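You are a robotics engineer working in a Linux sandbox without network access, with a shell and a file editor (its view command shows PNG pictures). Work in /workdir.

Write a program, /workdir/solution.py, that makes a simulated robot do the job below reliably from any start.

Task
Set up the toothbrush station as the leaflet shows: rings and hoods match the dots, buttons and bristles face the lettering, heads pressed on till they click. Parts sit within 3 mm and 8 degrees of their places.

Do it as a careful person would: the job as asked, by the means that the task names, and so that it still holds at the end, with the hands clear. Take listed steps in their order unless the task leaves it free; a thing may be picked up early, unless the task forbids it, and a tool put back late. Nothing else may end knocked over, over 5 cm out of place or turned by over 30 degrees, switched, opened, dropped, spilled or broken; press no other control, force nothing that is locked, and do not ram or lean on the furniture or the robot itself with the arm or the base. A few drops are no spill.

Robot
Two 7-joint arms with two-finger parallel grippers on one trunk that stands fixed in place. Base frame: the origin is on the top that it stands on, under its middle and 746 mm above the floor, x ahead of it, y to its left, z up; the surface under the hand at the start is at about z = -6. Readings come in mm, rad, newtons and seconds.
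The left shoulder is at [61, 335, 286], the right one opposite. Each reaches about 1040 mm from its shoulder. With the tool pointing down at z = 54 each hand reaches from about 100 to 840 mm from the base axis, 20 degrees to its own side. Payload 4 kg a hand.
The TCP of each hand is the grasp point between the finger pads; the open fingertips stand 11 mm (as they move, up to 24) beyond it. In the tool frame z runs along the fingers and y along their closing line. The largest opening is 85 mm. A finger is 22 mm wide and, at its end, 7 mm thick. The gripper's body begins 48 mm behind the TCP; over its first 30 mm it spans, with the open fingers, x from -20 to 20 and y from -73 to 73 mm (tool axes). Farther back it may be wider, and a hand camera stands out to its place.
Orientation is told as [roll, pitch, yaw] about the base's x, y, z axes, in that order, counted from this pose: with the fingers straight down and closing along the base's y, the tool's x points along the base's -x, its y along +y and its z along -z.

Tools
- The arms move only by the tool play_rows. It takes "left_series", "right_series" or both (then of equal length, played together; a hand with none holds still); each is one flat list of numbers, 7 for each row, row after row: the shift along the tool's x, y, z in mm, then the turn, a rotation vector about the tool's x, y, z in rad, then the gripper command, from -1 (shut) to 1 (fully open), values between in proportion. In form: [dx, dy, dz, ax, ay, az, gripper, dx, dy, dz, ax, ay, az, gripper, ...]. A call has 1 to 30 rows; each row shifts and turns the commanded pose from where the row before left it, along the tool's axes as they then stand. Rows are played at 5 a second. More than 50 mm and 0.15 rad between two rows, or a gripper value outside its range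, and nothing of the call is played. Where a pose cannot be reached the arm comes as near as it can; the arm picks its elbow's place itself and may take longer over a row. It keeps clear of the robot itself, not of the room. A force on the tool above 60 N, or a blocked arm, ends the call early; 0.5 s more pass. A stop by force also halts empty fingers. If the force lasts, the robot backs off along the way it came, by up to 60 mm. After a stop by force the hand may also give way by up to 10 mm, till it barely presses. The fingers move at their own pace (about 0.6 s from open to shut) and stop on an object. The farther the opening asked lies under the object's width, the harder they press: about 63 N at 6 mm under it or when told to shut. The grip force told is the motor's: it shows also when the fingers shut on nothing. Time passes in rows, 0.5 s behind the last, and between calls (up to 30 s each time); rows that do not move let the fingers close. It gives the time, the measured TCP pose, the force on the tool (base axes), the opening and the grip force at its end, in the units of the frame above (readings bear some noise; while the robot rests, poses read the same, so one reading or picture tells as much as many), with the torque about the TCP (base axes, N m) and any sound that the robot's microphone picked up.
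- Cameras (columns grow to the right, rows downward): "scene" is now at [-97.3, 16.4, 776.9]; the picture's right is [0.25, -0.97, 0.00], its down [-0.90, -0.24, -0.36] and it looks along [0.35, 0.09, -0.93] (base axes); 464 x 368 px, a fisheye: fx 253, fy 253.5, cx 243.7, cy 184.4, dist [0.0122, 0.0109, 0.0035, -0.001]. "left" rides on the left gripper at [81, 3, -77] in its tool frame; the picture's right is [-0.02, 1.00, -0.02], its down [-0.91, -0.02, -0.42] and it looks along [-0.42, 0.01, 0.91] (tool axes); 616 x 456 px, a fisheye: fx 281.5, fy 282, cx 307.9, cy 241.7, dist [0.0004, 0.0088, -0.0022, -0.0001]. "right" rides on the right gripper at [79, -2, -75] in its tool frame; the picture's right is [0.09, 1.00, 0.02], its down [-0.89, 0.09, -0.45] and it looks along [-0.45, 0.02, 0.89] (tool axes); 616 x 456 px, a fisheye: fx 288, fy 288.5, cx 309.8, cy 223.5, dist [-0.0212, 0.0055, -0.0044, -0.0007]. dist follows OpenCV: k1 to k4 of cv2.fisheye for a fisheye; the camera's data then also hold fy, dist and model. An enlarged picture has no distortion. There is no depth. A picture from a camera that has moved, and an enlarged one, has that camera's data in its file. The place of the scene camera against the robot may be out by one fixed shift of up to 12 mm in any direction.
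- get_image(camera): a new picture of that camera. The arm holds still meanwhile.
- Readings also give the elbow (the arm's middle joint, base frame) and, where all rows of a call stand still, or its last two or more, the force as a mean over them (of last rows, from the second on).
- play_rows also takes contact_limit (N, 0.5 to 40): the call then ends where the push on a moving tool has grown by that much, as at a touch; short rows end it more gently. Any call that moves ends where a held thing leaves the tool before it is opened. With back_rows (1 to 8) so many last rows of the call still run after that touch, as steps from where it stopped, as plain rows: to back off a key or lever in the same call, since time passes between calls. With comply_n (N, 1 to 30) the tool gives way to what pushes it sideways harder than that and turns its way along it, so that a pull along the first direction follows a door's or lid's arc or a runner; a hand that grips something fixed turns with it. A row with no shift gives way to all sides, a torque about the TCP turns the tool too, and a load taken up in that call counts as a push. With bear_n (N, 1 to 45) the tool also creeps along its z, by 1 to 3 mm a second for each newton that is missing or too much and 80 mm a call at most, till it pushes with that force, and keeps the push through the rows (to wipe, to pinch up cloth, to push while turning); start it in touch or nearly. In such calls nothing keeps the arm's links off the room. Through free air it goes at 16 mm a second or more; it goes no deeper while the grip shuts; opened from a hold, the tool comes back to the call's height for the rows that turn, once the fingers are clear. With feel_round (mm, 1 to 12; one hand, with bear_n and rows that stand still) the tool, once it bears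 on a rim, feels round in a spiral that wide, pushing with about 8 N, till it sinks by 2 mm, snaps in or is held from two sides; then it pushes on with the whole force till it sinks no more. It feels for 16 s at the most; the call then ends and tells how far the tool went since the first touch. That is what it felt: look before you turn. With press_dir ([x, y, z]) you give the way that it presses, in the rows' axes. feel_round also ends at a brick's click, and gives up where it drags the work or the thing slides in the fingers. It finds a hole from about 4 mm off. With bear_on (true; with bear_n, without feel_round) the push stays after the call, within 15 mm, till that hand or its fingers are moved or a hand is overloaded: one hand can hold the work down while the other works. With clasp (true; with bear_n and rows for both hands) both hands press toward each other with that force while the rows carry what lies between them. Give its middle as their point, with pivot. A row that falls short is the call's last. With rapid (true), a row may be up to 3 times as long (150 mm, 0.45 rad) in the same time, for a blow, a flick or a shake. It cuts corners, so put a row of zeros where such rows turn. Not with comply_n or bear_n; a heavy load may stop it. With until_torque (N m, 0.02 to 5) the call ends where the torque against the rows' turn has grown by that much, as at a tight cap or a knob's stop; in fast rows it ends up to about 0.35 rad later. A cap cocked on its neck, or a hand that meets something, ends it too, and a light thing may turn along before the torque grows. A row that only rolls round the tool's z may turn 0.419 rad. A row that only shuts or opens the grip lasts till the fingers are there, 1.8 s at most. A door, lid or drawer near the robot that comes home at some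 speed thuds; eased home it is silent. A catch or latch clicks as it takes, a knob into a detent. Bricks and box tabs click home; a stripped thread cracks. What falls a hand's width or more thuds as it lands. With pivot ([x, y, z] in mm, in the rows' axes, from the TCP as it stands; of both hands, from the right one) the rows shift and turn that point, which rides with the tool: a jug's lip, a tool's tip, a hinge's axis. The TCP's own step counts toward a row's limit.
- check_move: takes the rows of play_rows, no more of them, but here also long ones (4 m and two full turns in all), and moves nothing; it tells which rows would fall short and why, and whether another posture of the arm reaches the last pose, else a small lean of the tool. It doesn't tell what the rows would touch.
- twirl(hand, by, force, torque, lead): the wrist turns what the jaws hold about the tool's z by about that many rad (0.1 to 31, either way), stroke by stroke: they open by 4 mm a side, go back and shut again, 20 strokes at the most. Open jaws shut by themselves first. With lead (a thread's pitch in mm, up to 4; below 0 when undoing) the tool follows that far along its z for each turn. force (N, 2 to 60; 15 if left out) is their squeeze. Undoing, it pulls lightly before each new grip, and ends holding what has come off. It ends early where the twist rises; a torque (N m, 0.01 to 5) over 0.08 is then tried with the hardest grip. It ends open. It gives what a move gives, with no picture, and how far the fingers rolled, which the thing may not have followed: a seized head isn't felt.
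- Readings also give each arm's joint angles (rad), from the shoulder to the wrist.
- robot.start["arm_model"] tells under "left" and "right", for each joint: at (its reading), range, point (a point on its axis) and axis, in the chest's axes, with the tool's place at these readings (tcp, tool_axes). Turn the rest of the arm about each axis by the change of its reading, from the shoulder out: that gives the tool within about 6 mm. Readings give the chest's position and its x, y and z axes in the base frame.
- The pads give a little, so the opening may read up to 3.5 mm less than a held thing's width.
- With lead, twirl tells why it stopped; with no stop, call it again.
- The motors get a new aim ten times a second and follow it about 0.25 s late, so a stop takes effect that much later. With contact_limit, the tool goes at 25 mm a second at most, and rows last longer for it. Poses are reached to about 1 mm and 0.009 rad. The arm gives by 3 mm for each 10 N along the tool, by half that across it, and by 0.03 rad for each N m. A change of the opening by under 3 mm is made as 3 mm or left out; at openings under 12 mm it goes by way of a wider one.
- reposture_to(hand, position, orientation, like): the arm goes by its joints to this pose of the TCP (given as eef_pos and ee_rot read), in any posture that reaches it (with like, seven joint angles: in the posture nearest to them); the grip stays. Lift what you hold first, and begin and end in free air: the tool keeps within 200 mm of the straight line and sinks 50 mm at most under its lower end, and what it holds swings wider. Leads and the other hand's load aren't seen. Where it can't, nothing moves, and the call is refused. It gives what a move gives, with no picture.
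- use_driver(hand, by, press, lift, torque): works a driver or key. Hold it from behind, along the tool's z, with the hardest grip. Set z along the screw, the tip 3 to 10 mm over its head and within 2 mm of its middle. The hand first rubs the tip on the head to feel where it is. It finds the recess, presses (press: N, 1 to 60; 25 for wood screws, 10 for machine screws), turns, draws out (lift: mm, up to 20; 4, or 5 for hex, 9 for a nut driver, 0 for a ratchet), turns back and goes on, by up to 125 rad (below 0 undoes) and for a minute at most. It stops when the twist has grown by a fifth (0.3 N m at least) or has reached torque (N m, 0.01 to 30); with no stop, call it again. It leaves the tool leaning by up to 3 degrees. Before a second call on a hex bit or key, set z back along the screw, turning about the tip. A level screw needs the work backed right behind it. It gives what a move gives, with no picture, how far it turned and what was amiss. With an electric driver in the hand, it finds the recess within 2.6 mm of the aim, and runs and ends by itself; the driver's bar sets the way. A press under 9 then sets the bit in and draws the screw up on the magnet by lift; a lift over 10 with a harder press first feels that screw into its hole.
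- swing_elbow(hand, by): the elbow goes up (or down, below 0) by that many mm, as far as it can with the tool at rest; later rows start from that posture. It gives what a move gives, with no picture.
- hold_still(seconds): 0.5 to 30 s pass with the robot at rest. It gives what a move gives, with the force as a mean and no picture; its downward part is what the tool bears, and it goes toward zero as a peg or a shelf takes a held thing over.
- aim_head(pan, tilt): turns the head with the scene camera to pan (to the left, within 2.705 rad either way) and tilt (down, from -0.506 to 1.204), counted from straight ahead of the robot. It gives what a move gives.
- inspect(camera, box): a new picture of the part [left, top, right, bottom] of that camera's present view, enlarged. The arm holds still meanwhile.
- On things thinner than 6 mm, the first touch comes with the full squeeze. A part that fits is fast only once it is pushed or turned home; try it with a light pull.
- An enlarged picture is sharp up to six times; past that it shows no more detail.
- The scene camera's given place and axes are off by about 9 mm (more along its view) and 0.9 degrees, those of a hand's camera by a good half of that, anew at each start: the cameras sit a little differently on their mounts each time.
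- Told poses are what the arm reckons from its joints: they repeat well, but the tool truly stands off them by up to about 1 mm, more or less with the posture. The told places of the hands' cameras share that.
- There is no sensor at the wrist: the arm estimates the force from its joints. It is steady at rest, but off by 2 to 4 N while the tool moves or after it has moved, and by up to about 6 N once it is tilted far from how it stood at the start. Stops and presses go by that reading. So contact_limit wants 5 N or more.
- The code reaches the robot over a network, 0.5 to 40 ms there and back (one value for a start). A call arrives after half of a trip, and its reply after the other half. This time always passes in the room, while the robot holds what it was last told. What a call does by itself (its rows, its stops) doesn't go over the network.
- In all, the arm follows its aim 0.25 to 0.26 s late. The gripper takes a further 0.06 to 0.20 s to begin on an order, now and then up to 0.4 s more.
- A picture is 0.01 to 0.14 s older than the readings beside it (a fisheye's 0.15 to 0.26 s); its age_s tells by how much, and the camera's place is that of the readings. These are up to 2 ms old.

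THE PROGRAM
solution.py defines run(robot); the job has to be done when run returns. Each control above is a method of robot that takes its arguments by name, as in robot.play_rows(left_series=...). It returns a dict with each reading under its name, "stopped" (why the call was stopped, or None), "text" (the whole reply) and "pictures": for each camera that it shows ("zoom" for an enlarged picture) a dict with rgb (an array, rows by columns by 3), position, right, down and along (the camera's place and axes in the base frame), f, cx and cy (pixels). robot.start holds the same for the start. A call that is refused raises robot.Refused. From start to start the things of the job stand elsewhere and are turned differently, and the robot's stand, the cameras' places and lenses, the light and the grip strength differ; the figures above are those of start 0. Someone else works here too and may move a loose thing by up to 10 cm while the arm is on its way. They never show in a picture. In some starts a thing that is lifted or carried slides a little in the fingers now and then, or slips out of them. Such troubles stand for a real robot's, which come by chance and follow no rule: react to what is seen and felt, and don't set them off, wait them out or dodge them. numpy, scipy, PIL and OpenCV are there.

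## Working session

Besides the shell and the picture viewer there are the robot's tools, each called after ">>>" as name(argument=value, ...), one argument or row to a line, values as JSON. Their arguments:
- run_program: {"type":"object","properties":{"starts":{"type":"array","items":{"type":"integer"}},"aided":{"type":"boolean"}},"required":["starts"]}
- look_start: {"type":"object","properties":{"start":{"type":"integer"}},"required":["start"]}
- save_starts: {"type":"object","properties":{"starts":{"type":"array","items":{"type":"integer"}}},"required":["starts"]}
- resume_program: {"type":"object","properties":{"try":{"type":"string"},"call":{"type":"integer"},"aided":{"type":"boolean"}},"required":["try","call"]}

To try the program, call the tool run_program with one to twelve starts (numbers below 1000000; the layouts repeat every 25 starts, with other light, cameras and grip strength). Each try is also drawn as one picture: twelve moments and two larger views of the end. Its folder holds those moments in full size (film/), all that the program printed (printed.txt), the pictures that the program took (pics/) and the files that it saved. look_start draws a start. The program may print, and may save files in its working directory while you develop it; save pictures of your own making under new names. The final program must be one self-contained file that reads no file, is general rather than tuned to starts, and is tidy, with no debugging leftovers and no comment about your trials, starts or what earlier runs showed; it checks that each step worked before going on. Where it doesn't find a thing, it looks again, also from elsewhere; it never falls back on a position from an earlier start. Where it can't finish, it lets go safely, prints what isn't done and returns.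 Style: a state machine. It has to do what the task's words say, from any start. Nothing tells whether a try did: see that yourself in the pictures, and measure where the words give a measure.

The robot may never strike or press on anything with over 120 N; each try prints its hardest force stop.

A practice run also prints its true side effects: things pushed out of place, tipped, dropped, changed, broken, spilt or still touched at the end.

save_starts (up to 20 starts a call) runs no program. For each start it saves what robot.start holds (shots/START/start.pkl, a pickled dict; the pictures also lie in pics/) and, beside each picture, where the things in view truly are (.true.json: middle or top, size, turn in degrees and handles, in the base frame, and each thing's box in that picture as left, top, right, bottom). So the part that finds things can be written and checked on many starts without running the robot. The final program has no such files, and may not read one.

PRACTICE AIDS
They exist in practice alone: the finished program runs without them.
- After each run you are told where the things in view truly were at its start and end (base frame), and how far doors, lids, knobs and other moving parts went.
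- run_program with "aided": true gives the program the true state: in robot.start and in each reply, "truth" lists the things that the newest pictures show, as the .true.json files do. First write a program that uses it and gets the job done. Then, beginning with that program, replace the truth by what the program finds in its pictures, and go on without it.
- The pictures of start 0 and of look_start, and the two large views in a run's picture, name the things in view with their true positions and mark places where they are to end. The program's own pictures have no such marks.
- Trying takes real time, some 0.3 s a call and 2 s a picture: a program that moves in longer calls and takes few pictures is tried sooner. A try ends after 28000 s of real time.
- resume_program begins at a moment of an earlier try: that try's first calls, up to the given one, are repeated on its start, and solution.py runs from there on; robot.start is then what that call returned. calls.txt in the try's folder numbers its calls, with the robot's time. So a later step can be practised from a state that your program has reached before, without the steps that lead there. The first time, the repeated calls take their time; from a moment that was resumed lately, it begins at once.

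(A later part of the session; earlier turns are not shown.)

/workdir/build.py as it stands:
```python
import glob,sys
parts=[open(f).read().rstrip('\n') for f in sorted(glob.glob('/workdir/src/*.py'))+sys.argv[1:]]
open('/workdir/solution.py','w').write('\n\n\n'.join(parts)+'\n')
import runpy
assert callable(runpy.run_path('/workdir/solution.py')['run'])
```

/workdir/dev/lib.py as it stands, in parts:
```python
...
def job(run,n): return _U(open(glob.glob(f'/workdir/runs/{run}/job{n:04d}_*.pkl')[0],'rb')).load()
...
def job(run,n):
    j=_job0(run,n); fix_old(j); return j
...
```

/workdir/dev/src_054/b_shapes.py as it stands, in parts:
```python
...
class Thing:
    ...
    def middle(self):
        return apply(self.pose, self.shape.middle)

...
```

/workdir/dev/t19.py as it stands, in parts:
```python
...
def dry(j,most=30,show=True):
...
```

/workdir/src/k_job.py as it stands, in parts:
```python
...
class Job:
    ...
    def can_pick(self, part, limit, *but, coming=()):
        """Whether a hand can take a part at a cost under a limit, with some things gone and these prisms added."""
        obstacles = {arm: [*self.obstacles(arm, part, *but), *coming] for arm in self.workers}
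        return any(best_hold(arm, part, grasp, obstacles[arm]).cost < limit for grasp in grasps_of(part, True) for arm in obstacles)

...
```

```bash
cd /workdir && sed -n 1,83p src/b_shapes.py; sed -n 122,170p src/b_shapes.py; cat src/c_view.py src/d_station.py
```

```text
# ---------------------------------------------------------------- the parts' shapes


class Solid:
    """A convex body of one paint."""

    def __init__(self, paint, *points, planes=None):
        self.paint = paint
        self.points = np.vstack(points)
        self.planes = np.unique(ConvexHull(self.points).equations.round(5), axis=0) if planes is None else planes

    def moved(self, pose):
        return Solid(self.paint, apply(pose, self.points), planes=self.planes @ inverse(pose))

    def scaled(self, scale):
        planes = self.planes / np.r_[np.ones(3) * scale, 1]
        return Solid(self.paint, self.points * scale, planes=planes / norm(planes[:, :3])[:, None])

    def skin(self, spacing):
        """Points all over the surface."""
        patches = [self.points]
        for triangle in self.points[ConvexHull(self.points).simplices]:
            count = int(2 * norm(triangle - np.roll(triangle, 1, 0)).max() / spacing) + 1
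            weights = [(i, j, count - i - j) for i in range(count + 1) for j in range(count + 1 - i)]
            patches.append(np.array(weights) @ triangle / count)
        points = np.vstack(patches)
        return points[np.unique((points // spacing).astype(int), axis=0, return_index=True)[1]]

    def holds(self, points, margin=0.0):
        return (points @ self.planes[:, :3].T + self.planes[:, 3] < margin).all(-1)

    def hides(self, points, eye, margin=0.0):
        """Which points are out of the eye's sight behind this body, grown by margin."""
        height = points @ self.planes[:, :3].T + self.planes[:, 3] - margin
        rise = (eye - points) @ self.planes[:, :3].T
        rise[np.abs(rise) < 1e-9] = 1e-9
        crossing = -height / rise
        enter = np.where(rise < 0, crossing, 0.0).max(-1)
        leave = np.where(rise > 0, crossing, 1.0).min(-1)
        return np.maximum(enter, 0.0) < np.minimum(leave, 1.0)


class Shape:
    """Solids, and marks: closed curves on the surface, each with the direction that it faces."""

    def __init__(self, solids, marks=()):
        self.solids = solids
        self.marks = marks
        self.points = np.vstack([solid.points for solid in solids])
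        self.middle = (self.points.min(0) + self.points.max(0)) / 2
        self.radius = norm(self.points - self.middle).max()

    def scaled(self, scale):
        return Shape([solid.scaled(scale) for solid in self.solids],
                     [(curve * scale, facing) for curve, facing in self.marks])


def lathe(paint, *profile):
    """A round solid through (z, radius) sections."""
    return Solid(paint, *(outline(z, radius) for z, radius in profile))


def loft(paint, *sections):
    """A solid through (z, half x, half y, corner radius) sections."""
    return Solid(paint, *(outline(*section, steps=4) for section in sections))


def squircle(z, half_x, half_y):
    """Points round a level section of a handle."""
    circle = outline(0, 1, steps=9)
    return circle / np.linalg.norm(circle, 3, axis=1)[:, None] * (half_x, half_y, 0) + Z * z


def on_front(y, z, *size):
    """A mark on a face that looks toward -y."""
    return outline(y, *size, at=(0, z))[:, [0, 2, 1]], -Y


STATION_TOP = 34.0
WELL_FLOOR = 12.0
COLUMNS = (-75.0, -25.0, 25.0, 75.0)
SOCKET_Y = 28.0
DOTS = np.array([(x, -2.0, STATION_TOP + 0.4) for x in COLUMNS])

class Thing:
    """A part or a piece of the surroundings, where it is believed to be."""

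    def __init__(self, kind, scale, pose, colour=None):
        self.kind = kind
        self.scale = scale
        self.pose = pose
        self.colour = colour
        self.shape = SHAPES[kind].scaled(scale)
        self.paint = colour or self.shape.solids[0].paint

    def __str__(self):
        return f"{self.colour} {self.kind}" if self.colour else self.kind

    def at(self, pose):
        """The same thing at another pose."""
        twin = copy.copy(self)
        twin.pose = pose
        return twin

    def grown(self, share):
        return Thing(self.kind, self.scale * (1 + share), self.pose, self.colour) if share else self

    @property
    def middle(self):
        return apply(self.pose, self.shape.middle)

    @property
    def bottom(self):
        return self.points()[:, 2].min()

    @property
    def top(self):
        return self.points()[:, 2].max()

    def point(self, nominal):
        return apply(self.pose, np.asarray(nominal, float) * self.scale)

    def points(self):
        return apply(self.pose, self.shape.points)

    def solids(self):
        return [solid.moved(self.pose) for solid in self.shape.solids]
# ---------------------------------------------------------------- pictures

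# Vivid paints: hue and its spread in degrees, least saturation.
HUES = {"red": (351, 22, 0.5), "yellow": (285, 13, 0.7), "green": (218, 33, 0.33), "blue": (126, 27, 0.38),
        "pink": (26, 17, 0.28), "wood": (310, 16, 0.33)}
# Pale paints: redness, blueness and their spread, range of brightness.
GREYS = {"white": (0.07, -0.06, 0.11, -1.0, 2.0), "cream": (0.11, -0.27, 0.17, -1.7, 2.0),
         "bright": (0.07, -0.06, 0.11, 0.2, 2.0), "black": (0.05, -0.02, 0.17, -9.0, -0.8),
         "dark": (0.05, -0.02, 0.13, -9.0, -0.3)}


def sample(image, pixels):
    """Interpolates an image at pixels[..., (column, row)]; zero outside of it."""
    flat = np.asarray(pixels, np.float32).reshape(-1, 2)
    count = len(flat)
    padded = np.zeros((count // 1024 + 1, 1024, 2), np.float32)
    padded.reshape(-1, 2)[:count] = np.clip(flat, -9, 9999)
    values = cv2.remap(image, padded, None, cv2.INTER_LINEAR).astype(np.float32)
    return values.reshape(-1, *image.shape[2:])[:count].reshape(np.shape(pixels)[:-1] + image.shape[2:])


def tone_of(rgb):
    """Logarithmic colour: redness and blueness against green, and brightness."""
    level = np.log(np.asarray(rgb, np.float32) + 6)
    return np.stack([level[..., 0] - level[..., 1], level[..., 2] - level[..., 1], level.mean(-1)], -1)


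def ramp(value, zero, one):
    return np.clip((value - zero) / (one - zero), 0, 1)


def likenesses(tone):
    """For each paint, how much tones look like it. They are counted from the tone of the station's top."""
    red, blue, light = cv2.split(tone)
    saturation, angle = cv2.cartToPolar(red, blue, angleInDegrees=True)
    for paint, (hue, spread, vivid) in HUES.items():
        off = 180 - np.abs(np.abs(angle - hue) - 180)
        yield paint, ramp(off, spread + 5, spread - 5) * ramp(saturation, 0.75 * vivid, 1.25 * vivid)
    for paint, (redness, blueness, spread, too_dark, too_light) in GREYS.items():
        yield paint, (ramp(cv2.magnitude(red - redness, blue - blueness), spread + 0.03, spread - 0.03)
                      * ramp(light, too_dark - 0.15, too_dark + 0.15) * ramp(light, too_light + 0.15, too_light - 0.15))


class Camera:
    """What is known of one camera: its lens, the errors of its mount and of its arm, its colour cast."""

    def __init__(self, name, picture):
        self.name = name
        self.focal = np.array([picture["f"], picture["fy"]])
        self.centre = np.array([picture["cx"], picture["cy"]])
        self.distortion = np.array(picture["dist"])
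        self.size = np.array(picture["rgb"].shape[1::-1])
        self.correction = np.eye(4)
        self.bias = np.zeros(3)
        self.white = np.zeros(3, np.float32)

    def project(self, points):
        """The fisheye picture's pixels for points that are given in the camera's frame."""
        radial = np.maximum(norm(points[:, :2]), 1e-9)
        angle = np.minimum(np.arctan2(radial, points[:, 2]), 1.3)
        bent = angle * (1 + (angle[:, None] ** np.array([2, 4, 6, 8])) @ self.distortion)
        return points[:, :2] * (bent / radial)[:, None] * self.focal + self.centre

    def box(self, points):
        """The square of the fisheye picture round such points."""
        pixels = self.project(points)
        half = np.clip(np.ptp(pixels, axis=0).max() / 2, 30, self.size[1] / 2 - 20)
        middle = np.clip((pixels.min(0) + pixels.max(0)) / 2, half, self.size - half)
        return [float(v) for v in (*(middle - half), *(middle + half))]


def told_pose(picture):
    pose = shift(picture["position"])
    axes = np.array([picture["right"], picture["down"], picture["along"]]).T
    pose[:3, :3] = Rotation.from_matrix(axes).as_matrix()
    return pose


class View:
    """An enlarged (pinhole) picture. screens are the solids of the robot that stand in it."""

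    def __init__(self, camera, picture, screens=()):
        self.camera = camera
        self.told = told_pose(picture)
        self.focal = picture["f"]
        self.centre = np.array([picture["cx"], picture["cy"]])
        self.rgb = cv2.GaussianBlur(picture["rgb"], (0, 0), 0.8)
        self.size = np.array(self.rgb.shape[1::-1])
        self.screens = list(screens)
        self.settle()

    def settle(self):
        """Takes over what is now known of the camera."""
        self.put(shift(self.camera.bias) @ self.told @ self.camera.correction)
        self.layers = {}

    def put(self, pose):
        lens = np.array([[self.focal, 0, self.centre[0]], [0, self.focal, self.centre[1]], [0, 0, 1]])
        self.pose, self.eye, self.matrix = pose, pose[:3, 3], lens @ inverse(pose)[:3]

    def moved(self, change):
        twin = copy.copy(self)
        twin.put(change @ self.pose)
        twin.screens = [solid.moved(change) for solid in self.screens]
        return twin

    def layer(self, paint):
        """How much each pixel looks like a paint, from 0 to 255; "clear" is 255 where no screen stands.

        Black that fringes a screen counts as a part of it."""
        if not self.layers:
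            clear = self.layers["clear"] = np.full(self.rgb.shape[:2], 255, np.uint8)
            for solid in self.screens:
                cv2.fillConvexPoly(clear, cv2.convexHull(self.project(solid.points).astype(np.int32)), 0)
            tone = tone_of(self.rgb) - self.camera.white
            clear[(cv2.distanceTransform(clear, cv2.DIST_L2, 3) < min(0.1 * self.focal, 50)) & (tone[..., 2] < -0.65)] = 0
            for name, share in likenesses(tone):
                self.layers[name] = (share * clear).astype(np.uint8)
        return self.layers[paint]

    def share(self, paint, pixels):
        return sample(self.layer(paint), pixels) / 255

    def brightness(self, points):
        return tone_of(sample(self.rgb, self.project(points)))[..., 2]

    def project(self, points):
        image = points @ self.matrix[:, :3].T + self.matrix[:, 3]
        return image[..., :2] / np.maximum(image[..., 2:], 1.0)

    def contains(self, pixels, margin=2):
        return ((pixels >= margin) & (pixels < self.size - 1 - margin)).all(-1)

    def shows(self, points):
        return self.share("clear", self.project(points)) > 0.5

    def pixels_per_mm(self, points):
        return self.focal / np.maximum(points @ self.matrix[2, :3] + self.matrix[2, 3], 1.0)
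# ---------------------------------------------------------------- the station and the cameras' errors

DOT_TONES = {"red": (1.2, -0.1), "yellow": (0.3, -1.3), "green": (-0.8, -0.6), "blue": (-0.4, 0.5)}

Rated = collections.namedtuple("Rated", "rating thing")


def dot_rows(view):
    """Stations whose row of four coloured dots a view may show, rated by how clearly their sockets show."""
    step = 2.0
    plane = grid(np.arange(0, 800, step), np.arange(-500, 500, step), STATION_TOP - 5)
    pixels = view.project(plane)
    tone = sample(tone_of(view.rgb), pixels)
    chroma = np.ascontiguousarray(tone[..., :2])
    spot = norm(cv2.GaussianBlur(chroma, (0, 0), 3 / step) - cv2.GaussianBlur(chroma, (0, 0), 8 / step))
    spots = np.array([plane[index] for index in peaks(spot * view.contains(pixels, 8), 6, 0.12, 60)])
    for first, last in itertools.permutations(spots, 2):
        scale = norm(last - first) / (COLUMNS[-1] - COLUMNS[0])
        if 0.8 < scale < 1.2 and norm(np.linspace(first, last, 4)[:, None] - spots).min(1).max() <= 4:
            station = Thing("station", scale, standing((first + last) / 2, heading(last - first)) @ shift(-DOTS.mean(0) * scale))
            between, within = (view.brightness(station.point(corners(xs, [SOCKET_Y], [STATION_TOP]))).mean()
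                               for xs in ((-50, 0, 50), COLUMNS))
            if between - within > 0.03:
                yield Rated(between - within, station)


def find_station(views):
    """The station on which the views agree best, or None."""
    options = [max(rows, key=lambda row: row.rating) for rows in (list(dot_rows(view)) for view in views) if rows]
    return max((thing for _, thing in options), default=None,
               key=lambda one: sum(rating for rating, other in options if not apart(one.pose, other.pose, 20, 0.1)))


def read_dot(view, station, index, reach):
    """Where one dot shows within reach of its expected place: (pixel, tone against the top) or None."""
    step = 0.4
    span = np.arange(-(reach + DOT_RADIUS + 2), reach + DOT_RADIUS + 2, step)
    plane = station.point(grid(span, span, 0) + DOTS[index])
    pixels = view.project(plane)
    if not view.contains(pixels).all():
        return None
    rgb = sample(view.rgb, pixels)
    chroma = tone_of(rgb)[..., :2]
    chroma = chroma - np.median(chroma, (0, 1))
    vivid = cv2.GaussianBlur(norm(chroma), (0, 0), 1.5)
    middle = np.unravel_index(cv2.GaussianBlur(vivid, (0, 0), 4 / step).argmax(), vivid.shape)
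    labels = cv2.connectedComponents((vivid > vivid[middle] / 2).astype(np.uint8))[1]
    blob = (labels == labels[middle]).astype(np.uint8)
    brush = cv2.getStructuringElement(cv2.MORPH_ELLIPSE, (11, 11))
    core, wide = cv2.erode(blob, brush) > 0, cv2.dilate(blob, brush)
    around = cv2.dilate(wide, np.ones((5, 5), np.uint8)) > wide
    if vivid[middle] < 0.25 or not core.any() or not around.any():
        return None
    dot, top = np.median(rgb[core], 0), np.median(rgb[around], 0)
    across = dot - top * (dot @ top) / (top @ top)
    share = np.where(core, 1.0, np.clip((rgb @ across / (dot @ across) - 0.2) / 0.6, 0, 1) * wide)
    centre = (plane * share[..., None]).sum((0, 1)) / share.sum()
    disc = norm(plane - centre) < DOT_RADIUS * station.scale
    if np.abs(share - disc).sum() > 0.2 * disc.sum():
        return None
    return view.project(centre), (tone_of(dot) - tone_of(top))[:2]


def read_dots(views, station, reach):
    """All dots that show clearly, as (view, index, pixel, tone)."""
    seen = ((view, index, read_dot(view, station, index, reach)) for view in views for index in range(4))
    return [(view, index, *dot) for view, index, dot in seen if dot]


def fit_cameras(sightings, station):
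    """Fits the cameras' errors to dots seen from many sides. Returns the station and the mean misfit in mm."""
    views = list(dict.fromkeys(view for view, *_ in sightings))
    cameras = list(dict.fromkeys(view.camera for view in views))
    spread = np.array([5.0, 5.0, 7.0, 0.012, 0.012, 0.012, 0.8, 0.8, 0.8])

    def misfit(x):
        for camera, error in zip(cameras, x[5:].reshape(-1, 9) * spread):
            camera.correction, camera.bias = shift(error[:3]) @ turn(error[3:6]), error[6:]
        for view in views:
            view.settle()
        dots = apply(standing(x[:3], x[3]), DOTS * x[4])
        gaps = [(view.project(dots[index]) - pixel) / view.pixels_per_mm(dots[index])
                for view, index, pixel, _ in sightings]
        return np.concatenate(gaps + [0.4 * x[5:]])

    first = np.r_[station.pose[:3, 3], yaw_of(station.pose), station.scale, np.zeros(9 * len(cameras))]
    rough = least_squares(misfit, first, x_scale="jac").x
    best = least_squares(misfit, rough, x_scale="jac", loss="soft_l1", f_scale=0.6).x
    gaps = misfit(best)[:2 * len(sightings)].reshape(-1, 2)
    return Thing("station", best[4], standing(best[:3], best[3])), float(norm(gaps).mean())


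def balance(views, station):
    """Takes the tone of the station's top as each camera's neutral."""
    top = station.point([(x, y, STATION_TOP) for x in (-100, -50, 0, 50, 100) for y in (-2, 54)])
    for camera in {view.camera for view in views}:
        tones = [tone_of(sample(view.rgb, view.project(top)))[view.shows(top)] for view in views if view.camera is camera]
        camera.white = np.median(np.vstack(tones), 0)
    for view in views:
        view.settle()


def dot_colours(sightings):
    """The colours' names in the order of the station's columns."""
    tones = [np.median([tone for _, at, _, tone in sightings if at == index], 0) for index in range(4)]
    return max(itertools.permutations(DOT_TONES),
               key=lambda names: sum(unit(tone) @ unit(np.array(DOT_TONES[name])) for tone, name in zip(tones, names)))
```

```bash
cd /workdir && cat src/e_fit.py src/f_find.py
```

```text
# ---------------------------------------------------------------- fitting a shape to pictures

GRAZING = 0.12
DRIFT = 0.003  # by how much of their range views from different postures disagree
SCATTER = np.vstack([np.zeros(7), np.random.default_rng(0).normal(size=(39, 7))])
# How far off a thing may be: three shifts and three turns.
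ON_SUPPORT = (2, 2, 0.3, 0, 0, 0.2)
NEARBY = (2, 2, 0.3, 0.004, 0.004, 0.15)
IN_HAND = (1.5, 1, 0.5, 0.02, 0.03, 0.03)
IN_SEAT = (1.5, 1.5, 1.5, 0.02, 0.02, 0.1)
ANY_WAY = (2, 2, 2, 0.08, 0.08, 0.1)
STATION_PLAY = (1.5, 1.5, 0.3, 0, 0, 0.002)
HOST_PLAY = (1.5, 1.5, 0.3, 0.005, 0.005, 0.01)

Contour = collections.namedtuple("Contour", "points normals painted")


def trace(curve, view):
    """Evenly spaced points round the convex outline of some points, with its outward normals in the picture."""
    pixels = view.project(curve)
    order = cv2.convexHull(pixels.astype(np.float32), returnPoints=False)[:, 0]
    sides = np.roll(pixels[order], -1, 0) - pixels[order]
    ends = np.cumsum(norm(sides))
    count = int(np.clip(2.5 * np.sqrt(ends[-1]), 8, 140))
    way = (np.arange(count) + 0.5) / count * ends[-1]
    side = np.searchsorted(ends, way)
    share = ((ends[side] - way) / np.maximum(norm(sides[side]), 1e-9))[:, None]
    points = curve[order][side] * share + np.roll(curve[order], -1, 0)[side] * (1 - share)
    return points, unit(sides[side])[:, ::-1] * (1, -1)


def contour(thing, view, blockers=()):
    """The edges of a thing that a view should show; painted tells those that border its main paint."""
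    solids = thing.solids()
    curves = [solid.points for solid in solids]
    for curve, facing in thing.shape.marks:
        curve = apply(thing.pose, curve)
        if unit(view.eye - curve.mean(0)) @ thing.pose[:3, :3] @ facing > GRAZING:
            curves.append(curve)
    traces = [trace(curve, view) for curve in curves]
    points, normals = (np.vstack(column) for column in zip(*traces))
    owner = np.repeat(np.arange(len(traces)), [len(found) for found, _ in traces])
    painted = np.isin(owner, [index for index, solid in enumerate(solids) if solid.paint == solids[0].paint])
    pixels = view.project(points)
    seen = view.contains(pixels, 6)
    for index, solid in enumerate(solids if len(solids) > 1 else ()):
        covered = solid.hides(points, view.eye, -0.2)
        if solid.paint == solids[0].paint:
            covered |= painted & solid.hides(points, 2 * points - view.eye, 0.1)
        seen &= ~covered | (owner == index)
    low, high = pixels.min(0), pixels.max(0)
    for solid in (*view.screens, *blockers):
        spread = view.project(solid.points)
        if (spread.min(0) < high).all() and (spread.max(0) > low).all():
            seen[seen] = ~solid.hides(points[seen], view.eye, 0.6)
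    return Contour(points[seen], normals[seen], painted[seen])


def edges_near(view, edge, reach):
    """The clearest steps of colour across a contour: their offsets in mm and their strengths from 0 to 1."""
    zoom = view.pixels_per_mm(edge.points)
    span = int(max(reach * zoom.mean(), 3)) + 3
    steps = np.arange(-span, span + 1)
    lines = view.project(edge.points)[:, None] + edge.normals[:, None] * steps[:, None]
    along = edge.normals[:, None, ::-1] * (1.5, -1.5)
    tone = tone_of(np.mean([sample(view.rgb, lines + side * along) for side in (-1, 0, 1)], 0) + 6)
    change = norm((tone[:, 4:] + tone[:, 3:-1] - tone[:, 1:-3] - tone[:, :-4]) * (1.0, 1.0, 0.5))
    change *= view.contains(lines[:, 2:-2], 4)
    before, here, after = change[:, :-2], change[:, 1:-1], change[:, 2:]
    height = np.where((here > before) & (here >= after), here, 0)
    offsets = steps[3:-3] + 0.5 * (after - before) / np.maximum(2 * here - before - after, 1e-6)
    rows, best = np.arange(len(height))[:, None], np.argsort(-height, 1)[:, :4]
    height = height[rows, best]
    strength = ramp(height, 0.04, 0.14) * np.sqrt(height / np.maximum(height[:, :1], 1e-6))
    return np.where(height > 0, offsets[rows, best], 0) / zoom[:, None], strength


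def blur_of(view, edge):
    """How closely, in mm, a contour can be expected to meet the edges in a view."""
    zoom = view.pixels_per_mm(edge.points)
    return np.hypot(0.8 / zoom, 0.2 + view.focal / zoom / 1000)


def looks_round(thing, views):
    """Whether the views can't tell how a thing is turned about its own axis."""
    if thing.kind == "handle":
        return all(unit(thing.middle - view.eye) @ thing.pose[:3, 1] < 1.5 * GRAZING for view in views)
    return SYMMETRY[thing.kind] > 2


def descend(errors, slopes, offsets, strength, blur, slack):
    """Moves each of many guessed errors to where it meets most edges. Returns the likeliest outcome."""
    for share in (1.0, 1.0, 0.8, 0.6, 0.5, 0.4, 0.3):
        gaps = offsets - (errors @ slopes.T)[..., None]
        weights = strength * np.exp(-0.5 * gaps ** 2 / ((share * slack) ** 2 + blur[:, None] ** 2))
        support = weights.sum(-1) + 0.15
        likelihood = 0.25 * np.log(support).sum(-1) - 0.5 * (errors ** 2).sum(-1)
        weights *= (0.25 / support / blur ** 2)[..., None]
        normal = (slopes.T * weights.sum(-1)[:, None]) @ slopes + np.eye(slopes.shape[1])
        errors = np.linalg.solve(normal, ((weights * offsets).sum(-1) @ slopes)[..., None])[..., 0]
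    return errors[likelihood.argmax()]


def fit(thing, views, spread, blockers=(), frame=None, reach=5.0):
    """The thing moved onto the edges in views.

    spread tells how far it may be off: three shifts and three turns, along the axes of frame."""
    frame = shift(thing.point((0, 0, thing.shape.middle[2]))) if frame is None else frame
    drifts = [DRIFT * norm(view.eye - thing.middle) * (len(views) > 1) for view in views]
    spread = np.array([*spread, 0.03 * (thing.kind == "leaflet"), *np.repeat(drifts, 2)])
    if looks_round(thing, views) and abs(thing.pose[:3, 2] @ frame[:3, 2]) > 0.9:
        spread[5] = 0
    error = np.zeros(len(spread))

    def moved():
        step = error * spread
        return thing.at(frame @ shift(step[:3]) @ turn(step[3:6]) @ inverse(frame) @ thing.pose).grown(step[6])

    for width, guesses in ((reach, 1.3 * SCATTER), (reach / 2, 0.6 * SCATTER[:12]), (1.5, SCATTER[:1])):
        columns, found = [], moved()
        for index, view in enumerate(views):
            own = slice(7 + 2 * index, 9 + 2 * index)
            edge = contour(found, view, blockers)
            if len(edge.points) < 6:
                continue
            edge.points[:] += view.pose[:3, :2] @ (error * spread)[own]
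            pixels = view.project(edge.points)
            across = (edge.normals @ view.matrix[:2, :3]
                      - (edge.normals * pixels).sum(1)[:, None] * view.matrix[2, :3]) / view.focal
            lever = np.cross(edge.points - frame[:3, 3], across)
            swell = ((edge.points - thing.pose[:3, 3]) * across).sum(1)
            slopes = np.zeros((len(across), len(spread)))
            slopes[:, :7] = np.column_stack([across @ frame[:3, :3], lever @ frame[:3, :3], swell])
            slopes[:, own] = edge.normals
            slopes *= spread
            offsets, strength = edges_near(view, edge, width)
            columns.append((slopes, offsets + (slopes @ error)[:, None], strength, blur_of(view, edge)))
        if not columns:
            break
        guesses = error + np.pad(guesses, ((0, 0), (0, 2 * len(views))))
        error = descend(guesses, *(np.concatenate(column) for column in zip(*columns)), width / 4)
    return moved()


def agreement(thing, views, blockers=()):
    """The shares of a thing's visible contour that lie on edges and that have its paint inside."""
    hits, paints = [], []
    for view in views:
        edge = contour(thing, view, blockers)
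        if len(edge.points) < 6:
            continue
        offsets, strength = edges_near(view, edge, 1.5)
        blur = blur_of(view, edge)
        hits += list((np.minimum(1.5 * strength, 1) * np.exp(-0.25 * (offsets / blur[:, None]) ** 2)).max(1))
        depth = (blur + 0.7) * view.pixels_per_mm(edge.points)
        if thing.paint in (*HUES, *GREYS):
            inside = view.project(edge.points) - edge.normals * depth[:, None]
            paints += list(view.share(thing.paint, inside)[edge.painted])
    return sum(hits) / (len(hits) + 3), sum(paints) / (len(paints) + 3)


def best_fit(guesses, views, spread, blockers=(), frame=None):
    """Fits each guess. Returns the one that the views bear out best with least change, the first if in doubt."""
    found = [fit(guess, views, spread, blockers, frame) for guess in guesses]
    scores = np.array([agreement(thing, views, blockers) for thing in found]) @ (1, 0.3)
    scores -= [0.02 * norm(thing.middle - guess.middle) for thing, guess in zip(found, guesses)]
    scores[0] += 0.04
    return found[scores.argmax()]
# ---------------------------------------------------------------- finding things

# The sides, other than the foot, on which a part can lie.
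SIDES = {"timer": (X,), "beaker": (X, Z), "ring": (X,), "tray": (X, Y, Z), "hood": (X, Y, Z),
         "handle": (X, -X, Y, -Y), "head": (X, -X, Y, -Y)}

# The faces round a head's brush: x and y on each, where it looks, and how much a band there speaks for the pose.
HEAD_FACES = (((-3.2, 0, 3.2), [-12], -Y, 1), ((-3, 0, 3), [3.1], Y, -1),
              ([4.5], (-5, -8, -11), X, 1), ([-4.5], (-5, -8, -11), -X, 1),
              ([5.7], (-1, 1.5), X, -0.5), ([-5.7], (-1, 1.5), -X, -0.5))


def resting(thing, down):
    """The thing lying on that side, with its middle above the origin."""
    planes = ConvexHull(thing.shape.points - thing.shape.middle).equations
    face = planes[(planes[:, :3] @ down / -planes[:, 3]).argmax()]
    roll = unit(np.cross(face[:3], -Z) + 1e-6 * X) * np.arccos(np.clip(-face[2], -1, 1))
    return thing.at(shift(Z * -face[3]) @ turn(roll) @ shift(-thing.shape.middle))


def spun(thing, angle):
    """The thing turned about the upright line through its middle."""
    return thing.at(standing(thing.middle, angle) @ shift(-thing.middle) @ thing.pose)


def coverage(paint, views, area, step, heights):
    """A map of an area (two corners), indexed [y, x]: the share of the views that show a paint at these heights."""
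    cells = tuple(int(count) + 1 for count in (area[1] - area[0]) / step)
    sums = np.zeros((2, *cells[::-1]), np.float32)
    for view, z in itertools.product(views, heights):
        plane = np.array([[step, 0, area[0][0]], [0, step, area[0][1]], [0, 0, z], [0, 0, 1]])
        for total, layer in zip(sums, (paint, "clear")):
            total += cv2.warpPerspective(view.layer(layer), view.matrix @ plane, cells,
                                         flags=cv2.INTER_NEAREST | cv2.WARP_INVERSE_MAP)
    return sums[0] / (sums[1] + 75 * len(heights))


def blobs(thing, views, area, z):
    """Places in an area at which all views show about as much of the paint as this thing has."""
    points = np.vstack([solid.points for solid in thing.solids() if solid.paint == thing.shape.solids[0].paint])
    size = np.sqrt(ConvexHull(points[:, :2]).volume / np.pi)
    step = max(size / 8, 2.5)
    low, height = z + points[:, 2].min(), np.ptp(points[:, 2])
    levels = np.array((0.2, 0.5, 0.8) if height > 2.5 * size else (0.6,))
    votes = coverage(thing.paint, views, area, step, low + levels * height) ** 2
    score = cv2.GaussianBlur(votes, (0, 0), 0.6 * size / step) - cv2.GaussianBlur(votes, (0, 0), 1.6 * size / step)
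    return [np.r_[area[0] + step * np.array(index[::-1]), 0] for index in peaks(score, int(size / step), 0.006, 30)]


def best_views(thing, views, most=5, blockers=()):
    """The few views that show a thing most fully and sharply."""
    points = thing.points()[::len(thing.shape.points) // 24 + 1]
    worth = []
    for view in views:
        seen = view.shows(points)
        for solid in blockers if seen.any() else ():
            seen &= ~solid.hides(points, view.eye)
        worth.append(seen.mean() ** 2 * view.pixels_per_mm(thing.middle))
    return [views[index] for index in np.argsort(worth)[::-1][:most] if worth[index] > 0.02]


def contrast(thing, views, shifts, depth, blockers=()):
    """For each shift of a thing, how much more of its paint lies inside its contour than outside."""
    total, weight = np.zeros(len(shifts)), 6.0
    wall = 12 * (thing.kind == "tray")  # its outside may look as black as its inside
    for view in views:
        edge = contour(thing, view, blockers)
        some = np.flatnonzero(edge.painted)[::edge.painted.sum() // 48 + 1]
        pixels = view.project(edge.points[some] + shifts[:, None])
        zoom = view.pixels_per_mm(edge.points[some])[:, None]
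        across = edge.normals[some] * np.maximum(depth * zoom, 1.5)
        beyond = pixels + 1.3 * across + edge.normals[some] * zoom * wall
        inside, outside = view.share(thing.paint, np.stack([pixels - across, beyond]))
        seen = view.share("clear", beyond)
        total += ((inside - outside) * seen).sum(1)
        weight = weight + seen.sum(1)
    return total / weight


def close_in(thing, views, blockers=(), period=0.0):
    """The thing shifted and turned on its support to where it stands out most, and how much it does."""
    radius = norm((thing.points() - thing.middle)[:, :2]).max()
    step = max(radius / 10, 1.5)
    angles = np.linspace(0, period, int(period * radius / step / 2) + 1, endpoint=False) if period > 1 else [0]
    growths = [0]
    for count in (4, 2, 2, 2):
        span = np.arange(-count, count + 1) * step
        shifts = grid(span, span, 0).reshape(-1, 3)
        options = [spun(thing, angle).grown(growth) for angle in angles for growth in growths]
        scores = np.array([contrast(option, views, shifts, max(step, 1.2), blockers) for option in options])
        which, where = np.unravel_index(scores.argmax(), scores.shape)
        thing = options[which].at(shift(shifts[where]) @ options[which].pose)
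        if scores.max() < 0.15 or step < 1:
            break
        changes = np.array([0, -1, 1]) * step / radius
        angles, growths = changes if period > 1 else [0], changes / 2 if thing.kind == "leaflet" else [0]
        step /= 2
    return thing, scores.max()


def paint_cloud(thing, views, area, step, height, relief):
    """The relief of an area, and a block of cells [z, y, x] on it: how many views show a thing's paint there."""
    paints = {"white": ("white", "bright"), "black": ("black", "dark")}.get(thing.paint, [thing.paint])
    xs, ys = (low + step * np.arange(int((high - low) / step) + 1) for low, high in area.T)
    ground = relief(grid(xs, ys, 0))
    return ground, np.array([np.mean([coverage(paint, views, area, step, [z]) for paint in paints], 0) ** 3 * (z > ground)
                             for z in ground.min() + np.arange(0, height, step)])


def probes_of(thing, count, random):
    """Points of a thing's frame: so many within its painted bulk, and as many just outside it."""
    bulk = [solid for solid in thing.shape.solids if thing.kind != "handle" or solid.paint == "white"]
    points = random.uniform(thing.shape.points.min(0) - 7, thing.shape.points.max(0) + 7, (100 * count, 3))
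    bore = 7.4 * thing.scale if thing.kind == "ring" else -np.inf
    core, near, far = (np.any([solid.holds(points, margin) for solid in bulk], 0) & (norm(points[:, :2]) > bore - margin)
                       for margin in (-0.5, 2, 7))
    return np.array([points[core][:count], points[far & ~near][:count]])


def tumbled(thing, views, place, relief):
    """Guesses near a place, turned any way and let down on the relief, that best fill the thing's paint in the views."""
    radius, random = thing.shape.radius, np.random.default_rng(0)
    step, area = max(radius / 30, 1.5), area_round(place[None], 2 * radius + 20)
    ground, cloud = paint_cloud(thing, views, area, step, 2 * radius + 40, relief)
    probes = probes_of(thing, 60, random)
    centre = probes[0].mean(0)
    skin = np.vstack([solid.skin(radius / 5) for solid in thing.shape.solids])

    def cells(points, turns, spots):
        points = spots[:, None] + (points.reshape(-1, 3) - centre) @ turns.inv().as_matrix()
        indices = (points - (*area[0], ground.min()))[..., ::-1] / step + 0.5
        return points[..., 2].T, tuple(np.clip(indices, 0, np.array(cloud.shape) - 1).astype(int).T)

    for _ in range(5):
        turns = Rotation.from_quat(random.normal(size=(600, 4)))
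        spots = place + random.normal(size=(600, 3)) * (radius / 3 + 8)
        for scatter in 0.5 * 0.75 ** np.arange(12):
            heights, indices = cells(skin, turns, spots)
            spots[:, 2] += (ground[indices[1:]] - heights).max(0)
            inside, outside = cloud[cells(probes, turns, spots)[1]].reshape(*probes.shape[:2], -1).mean(1)
            kept = np.repeat(np.argsort(0.6 * outside - inside + 0.002 * spots[:, 2])[:10], 20)
            best = shift(spots[kept[0]]) @ turn(turns[kept[0]].as_rotvec())
            turns = Rotation.from_rotvec(random.normal(size=(len(kept), 3)) * scatter) * turns[kept]
            spots = spots[kept] + random.normal(size=(len(kept), 3)) * scatter * radius / 3
        yield from (thing.at(best @ turn(Y * flip) @ shift(-centre)) for flip in (0, np.pi))


def strays(thing, views, area, relief):
    """Guesses of where in an area a thing has come to lie or lean, whichever way."""
    step = 4.0
    ground, cloud = paint_cloud(thing, views, area, step, 70, relief)
    score = cv2.GaussianBlur(cloud.max(0), (0, 0), 1.2) - cv2.GaussianBlur(cloud.max(0), (0, 0), 6)
    for index in peaks(score, int(thing.shape.radius / step / 1.5), 0.03, 6):
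        place = np.r_[area[0] + step * np.array(index[::-1]), ground[index]]
        yield from tumbled(thing, best_views(thing.at(shift(place)), views, 6), place, relief)


def aligned(view, thing, spread, blockers=()):
    """A view moved so that it shows a thing just where that is known to be."""
    return view.moved(thing.pose @ inverse(fit(thing, [view], spread, blockers).pose))


def panel_darkness(handle, view, sight):
    """Points on a handle's panel and beside it, and how plainly the panel is the darker."""
    stripes = ((2, -14.7), (10, -12), (-10, -12))[:2 + (sight[1] < -0.5)]
    points = handle.point([corners([x * np.sign(sight[0])], [y], range(40, 84, 4)) for x, y in stripes])
    panel, *beside = view.brightness(points)
    return points[:2], ramp(np.min(beside, 0) - panel, 0.12, 0.42)


def mouth_darkness(hood, view):
    """Points in a hood's mouth and on its rim, and how plainly it is open there.

    Both ends of a lying hood are dark, but only its mouth is uneven."""
    curve, _ = hood.shape.marks[0]
    points = apply(hood.pose, [curve + unit(curve) * offset for offset in (-3.5, 1)])
    if abs(hood.pose[2, 2]) < 0.7:
        return points, ramp(view.brightness(hood.point(grid(range(-6, 7), range(-7, 8), 0))).std(), 0.11, 0.25)
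    mouth, rim = view.brightness(points)
    return points, ramp(np.median(rim - mouth), 0.45, 1)


def banding(head, views, blockers=()):
    """The evidence that the blue band shows across a head's bristles, and not across its back."""
    evidence = 0.0
    for view, (xs, ys, facing, sense) in itertools.product(views, HEAD_FACES):
        points = head.point([corners(xs, ys, [z]) for z in (66.3, 59.5, 73.2)])
        pixels = view.project(points)
        seen = view.contains(pixels).all(0) * max(unit(view.eye - points[0, 0]) @ head.pose[:3, :3] @ facing, 0)
        for solid in (*view.screens, *blockers) if seen.any() else ():
            seen *= ~solid.hides(points, view.eye).any(0)
        band, *beside = tone_of(sample(view.rgb, pixels)) @ (-1, 1, 0)
        evidence += ((sense * ramp(band - np.max(beside, 0), 0.1, 0.4) - 0.3 * (sense > 0)) * seen).mean()
    return evidence


def shade(thing, views, blockers=()):
    """The evidence that a handle's panel or a hood's mouth is dark wherever it should show."""
    curve, facing = thing.shape.marks[0]
    evidence = 0.0
    for view in views:
        sight = unit(apply(inverse(thing.pose), view.eye) - curve.mean(0))
        points, darkness = panel_darkness(thing, view, sight) if thing.kind == "handle" else mouth_darkness(thing, view)
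        seen = view.shows(points).all(0)
        for solid in blockers if sight @ facing > 0.05 else ():
            seen &= ~solid.hides(points, view.eye).any(0)
        if thing.kind == "handle" or seen.mean() > 0.9:
            evidence += ramp(sight @ facing, 0.05, 0.35) * ((darkness - 0.35) * seen).mean()
    return evidence


def rolls(head):
    """Turns of a lying head about its own axis, also with the brush kept as high as it rests."""
    brush = np.vstack([solid.points for solid in head.shape.solids[2:]])
    up, middle = head.pose[2, :3], shift(head.shape.middle)
    for roll in (turn(Z * angle) for angle in np.arange(8) * np.pi / 4):
        rise = (brush @ up).min() - (apply(roll, brush) @ up).min()
        yield from (inverse(middle) @ turn(np.cross(Z, up) * pitch) @ roll @ middle for pitch in (0, rise / 72))


def oriented(thing, views, blockers=()):
    """Of the ways round that give about the same contour, the one that the views bear out."""
    if thing.kind == "handle":
        twists = [turn(Z * angle) for angle in np.arange(12) * np.pi / 6]
        views = [aligned(view, thing, (1.5, 1.5, 1, 0, 0, 0), blockers) for view in views]
    elif thing.kind == "hood":
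        twists = [turn(X * flip) @ turn(Z * angle) for flip in (0, np.pi) for angle in (0, QUARTER)]
    elif thing.kind == "head" and lean_of(thing.pose) < 0.3:
        twists = [standing(Y * y, angle) @ shift(Y * -y) for y in (-2.6, 2) for angle in np.arange(6) * np.pi / 3]
    elif thing.kind == "head":
        twists = rolls(thing)
    elif thing.kind == "tray" and lean_of(thing.pose) > 0.5:
        twists = [turn(X * QUARTER * quarters) for quarters in range(4)]
    else:
        return thing
    middle = shift(thing.shape.middle)
    options = []
    for twist in twists:
        option = thing.at(thing.pose @ middle @ twist @ inverse(middle))
        option.pose = shift(Z * (thing.bottom - option.bottom)) @ option.pose
        options.append(fit(option, views, ON_SUPPORT, blockers))
    evidence = {"handle": shade, "hood": shade, "head": banding}.get(thing.kind, lambda *_: 0)
    return max(options, key=lambda option: 4 * agreement(option, views, blockers)[0] + 0.1 * (option is options[0])
               + evidence(option, views, blockers))
```

```bash
cd /workdir/dev && cat > t71.py <<'E'
from t19 import *
j=job('054_start48',168); sc=j.scene
t=[p for p in sc.parts if p.kind=='timer'][0]; b=[p for p in sc.parts if p.kind=='beaker']; h=[p for p in sc.parts if p.kind=='handle']
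print([p.middle.round() for p in [t]+b], j.can_pick(t,np.inf),[j.can_pick(t,np.inf,x) for x in b], j.can_pick(t,np.inf,*b),j.can_pick(t,np.inf,b[0],*h),j.can_pick(t,np.inf,b[1],*h))
dry(j,5)
E
python t71.py
```

```text
[array([844., 133.,   7.]), array([669., -22.,  33.]), array([789., 125.,  33.])] False [False, False] False False False
beaker:l6/0.2,0.2[3s] beaker:l6/0.5,0.5[1s] DET-timer:l28/0.8,0.7[8s](424 268 7 -156° lean 90) timer:l9/0.8,0.8 TW-handle:l13/0.5,0.5[1s] LEFT ['handle', 'handle', 'handle', 'handle', 'blue ring', 'green ring', 'yellow ring', 'red ring', 'head', 'head', 'head', 'head', 'blue hood', 'green hood', 'yellow hood', 'red hood']
```

```bash
cd /workdir && python build.py dev/hook.py && rm -f log.txt && rm -rf dev/src_059 && cp -r src dev/src_059
```

```text
(no output)
```

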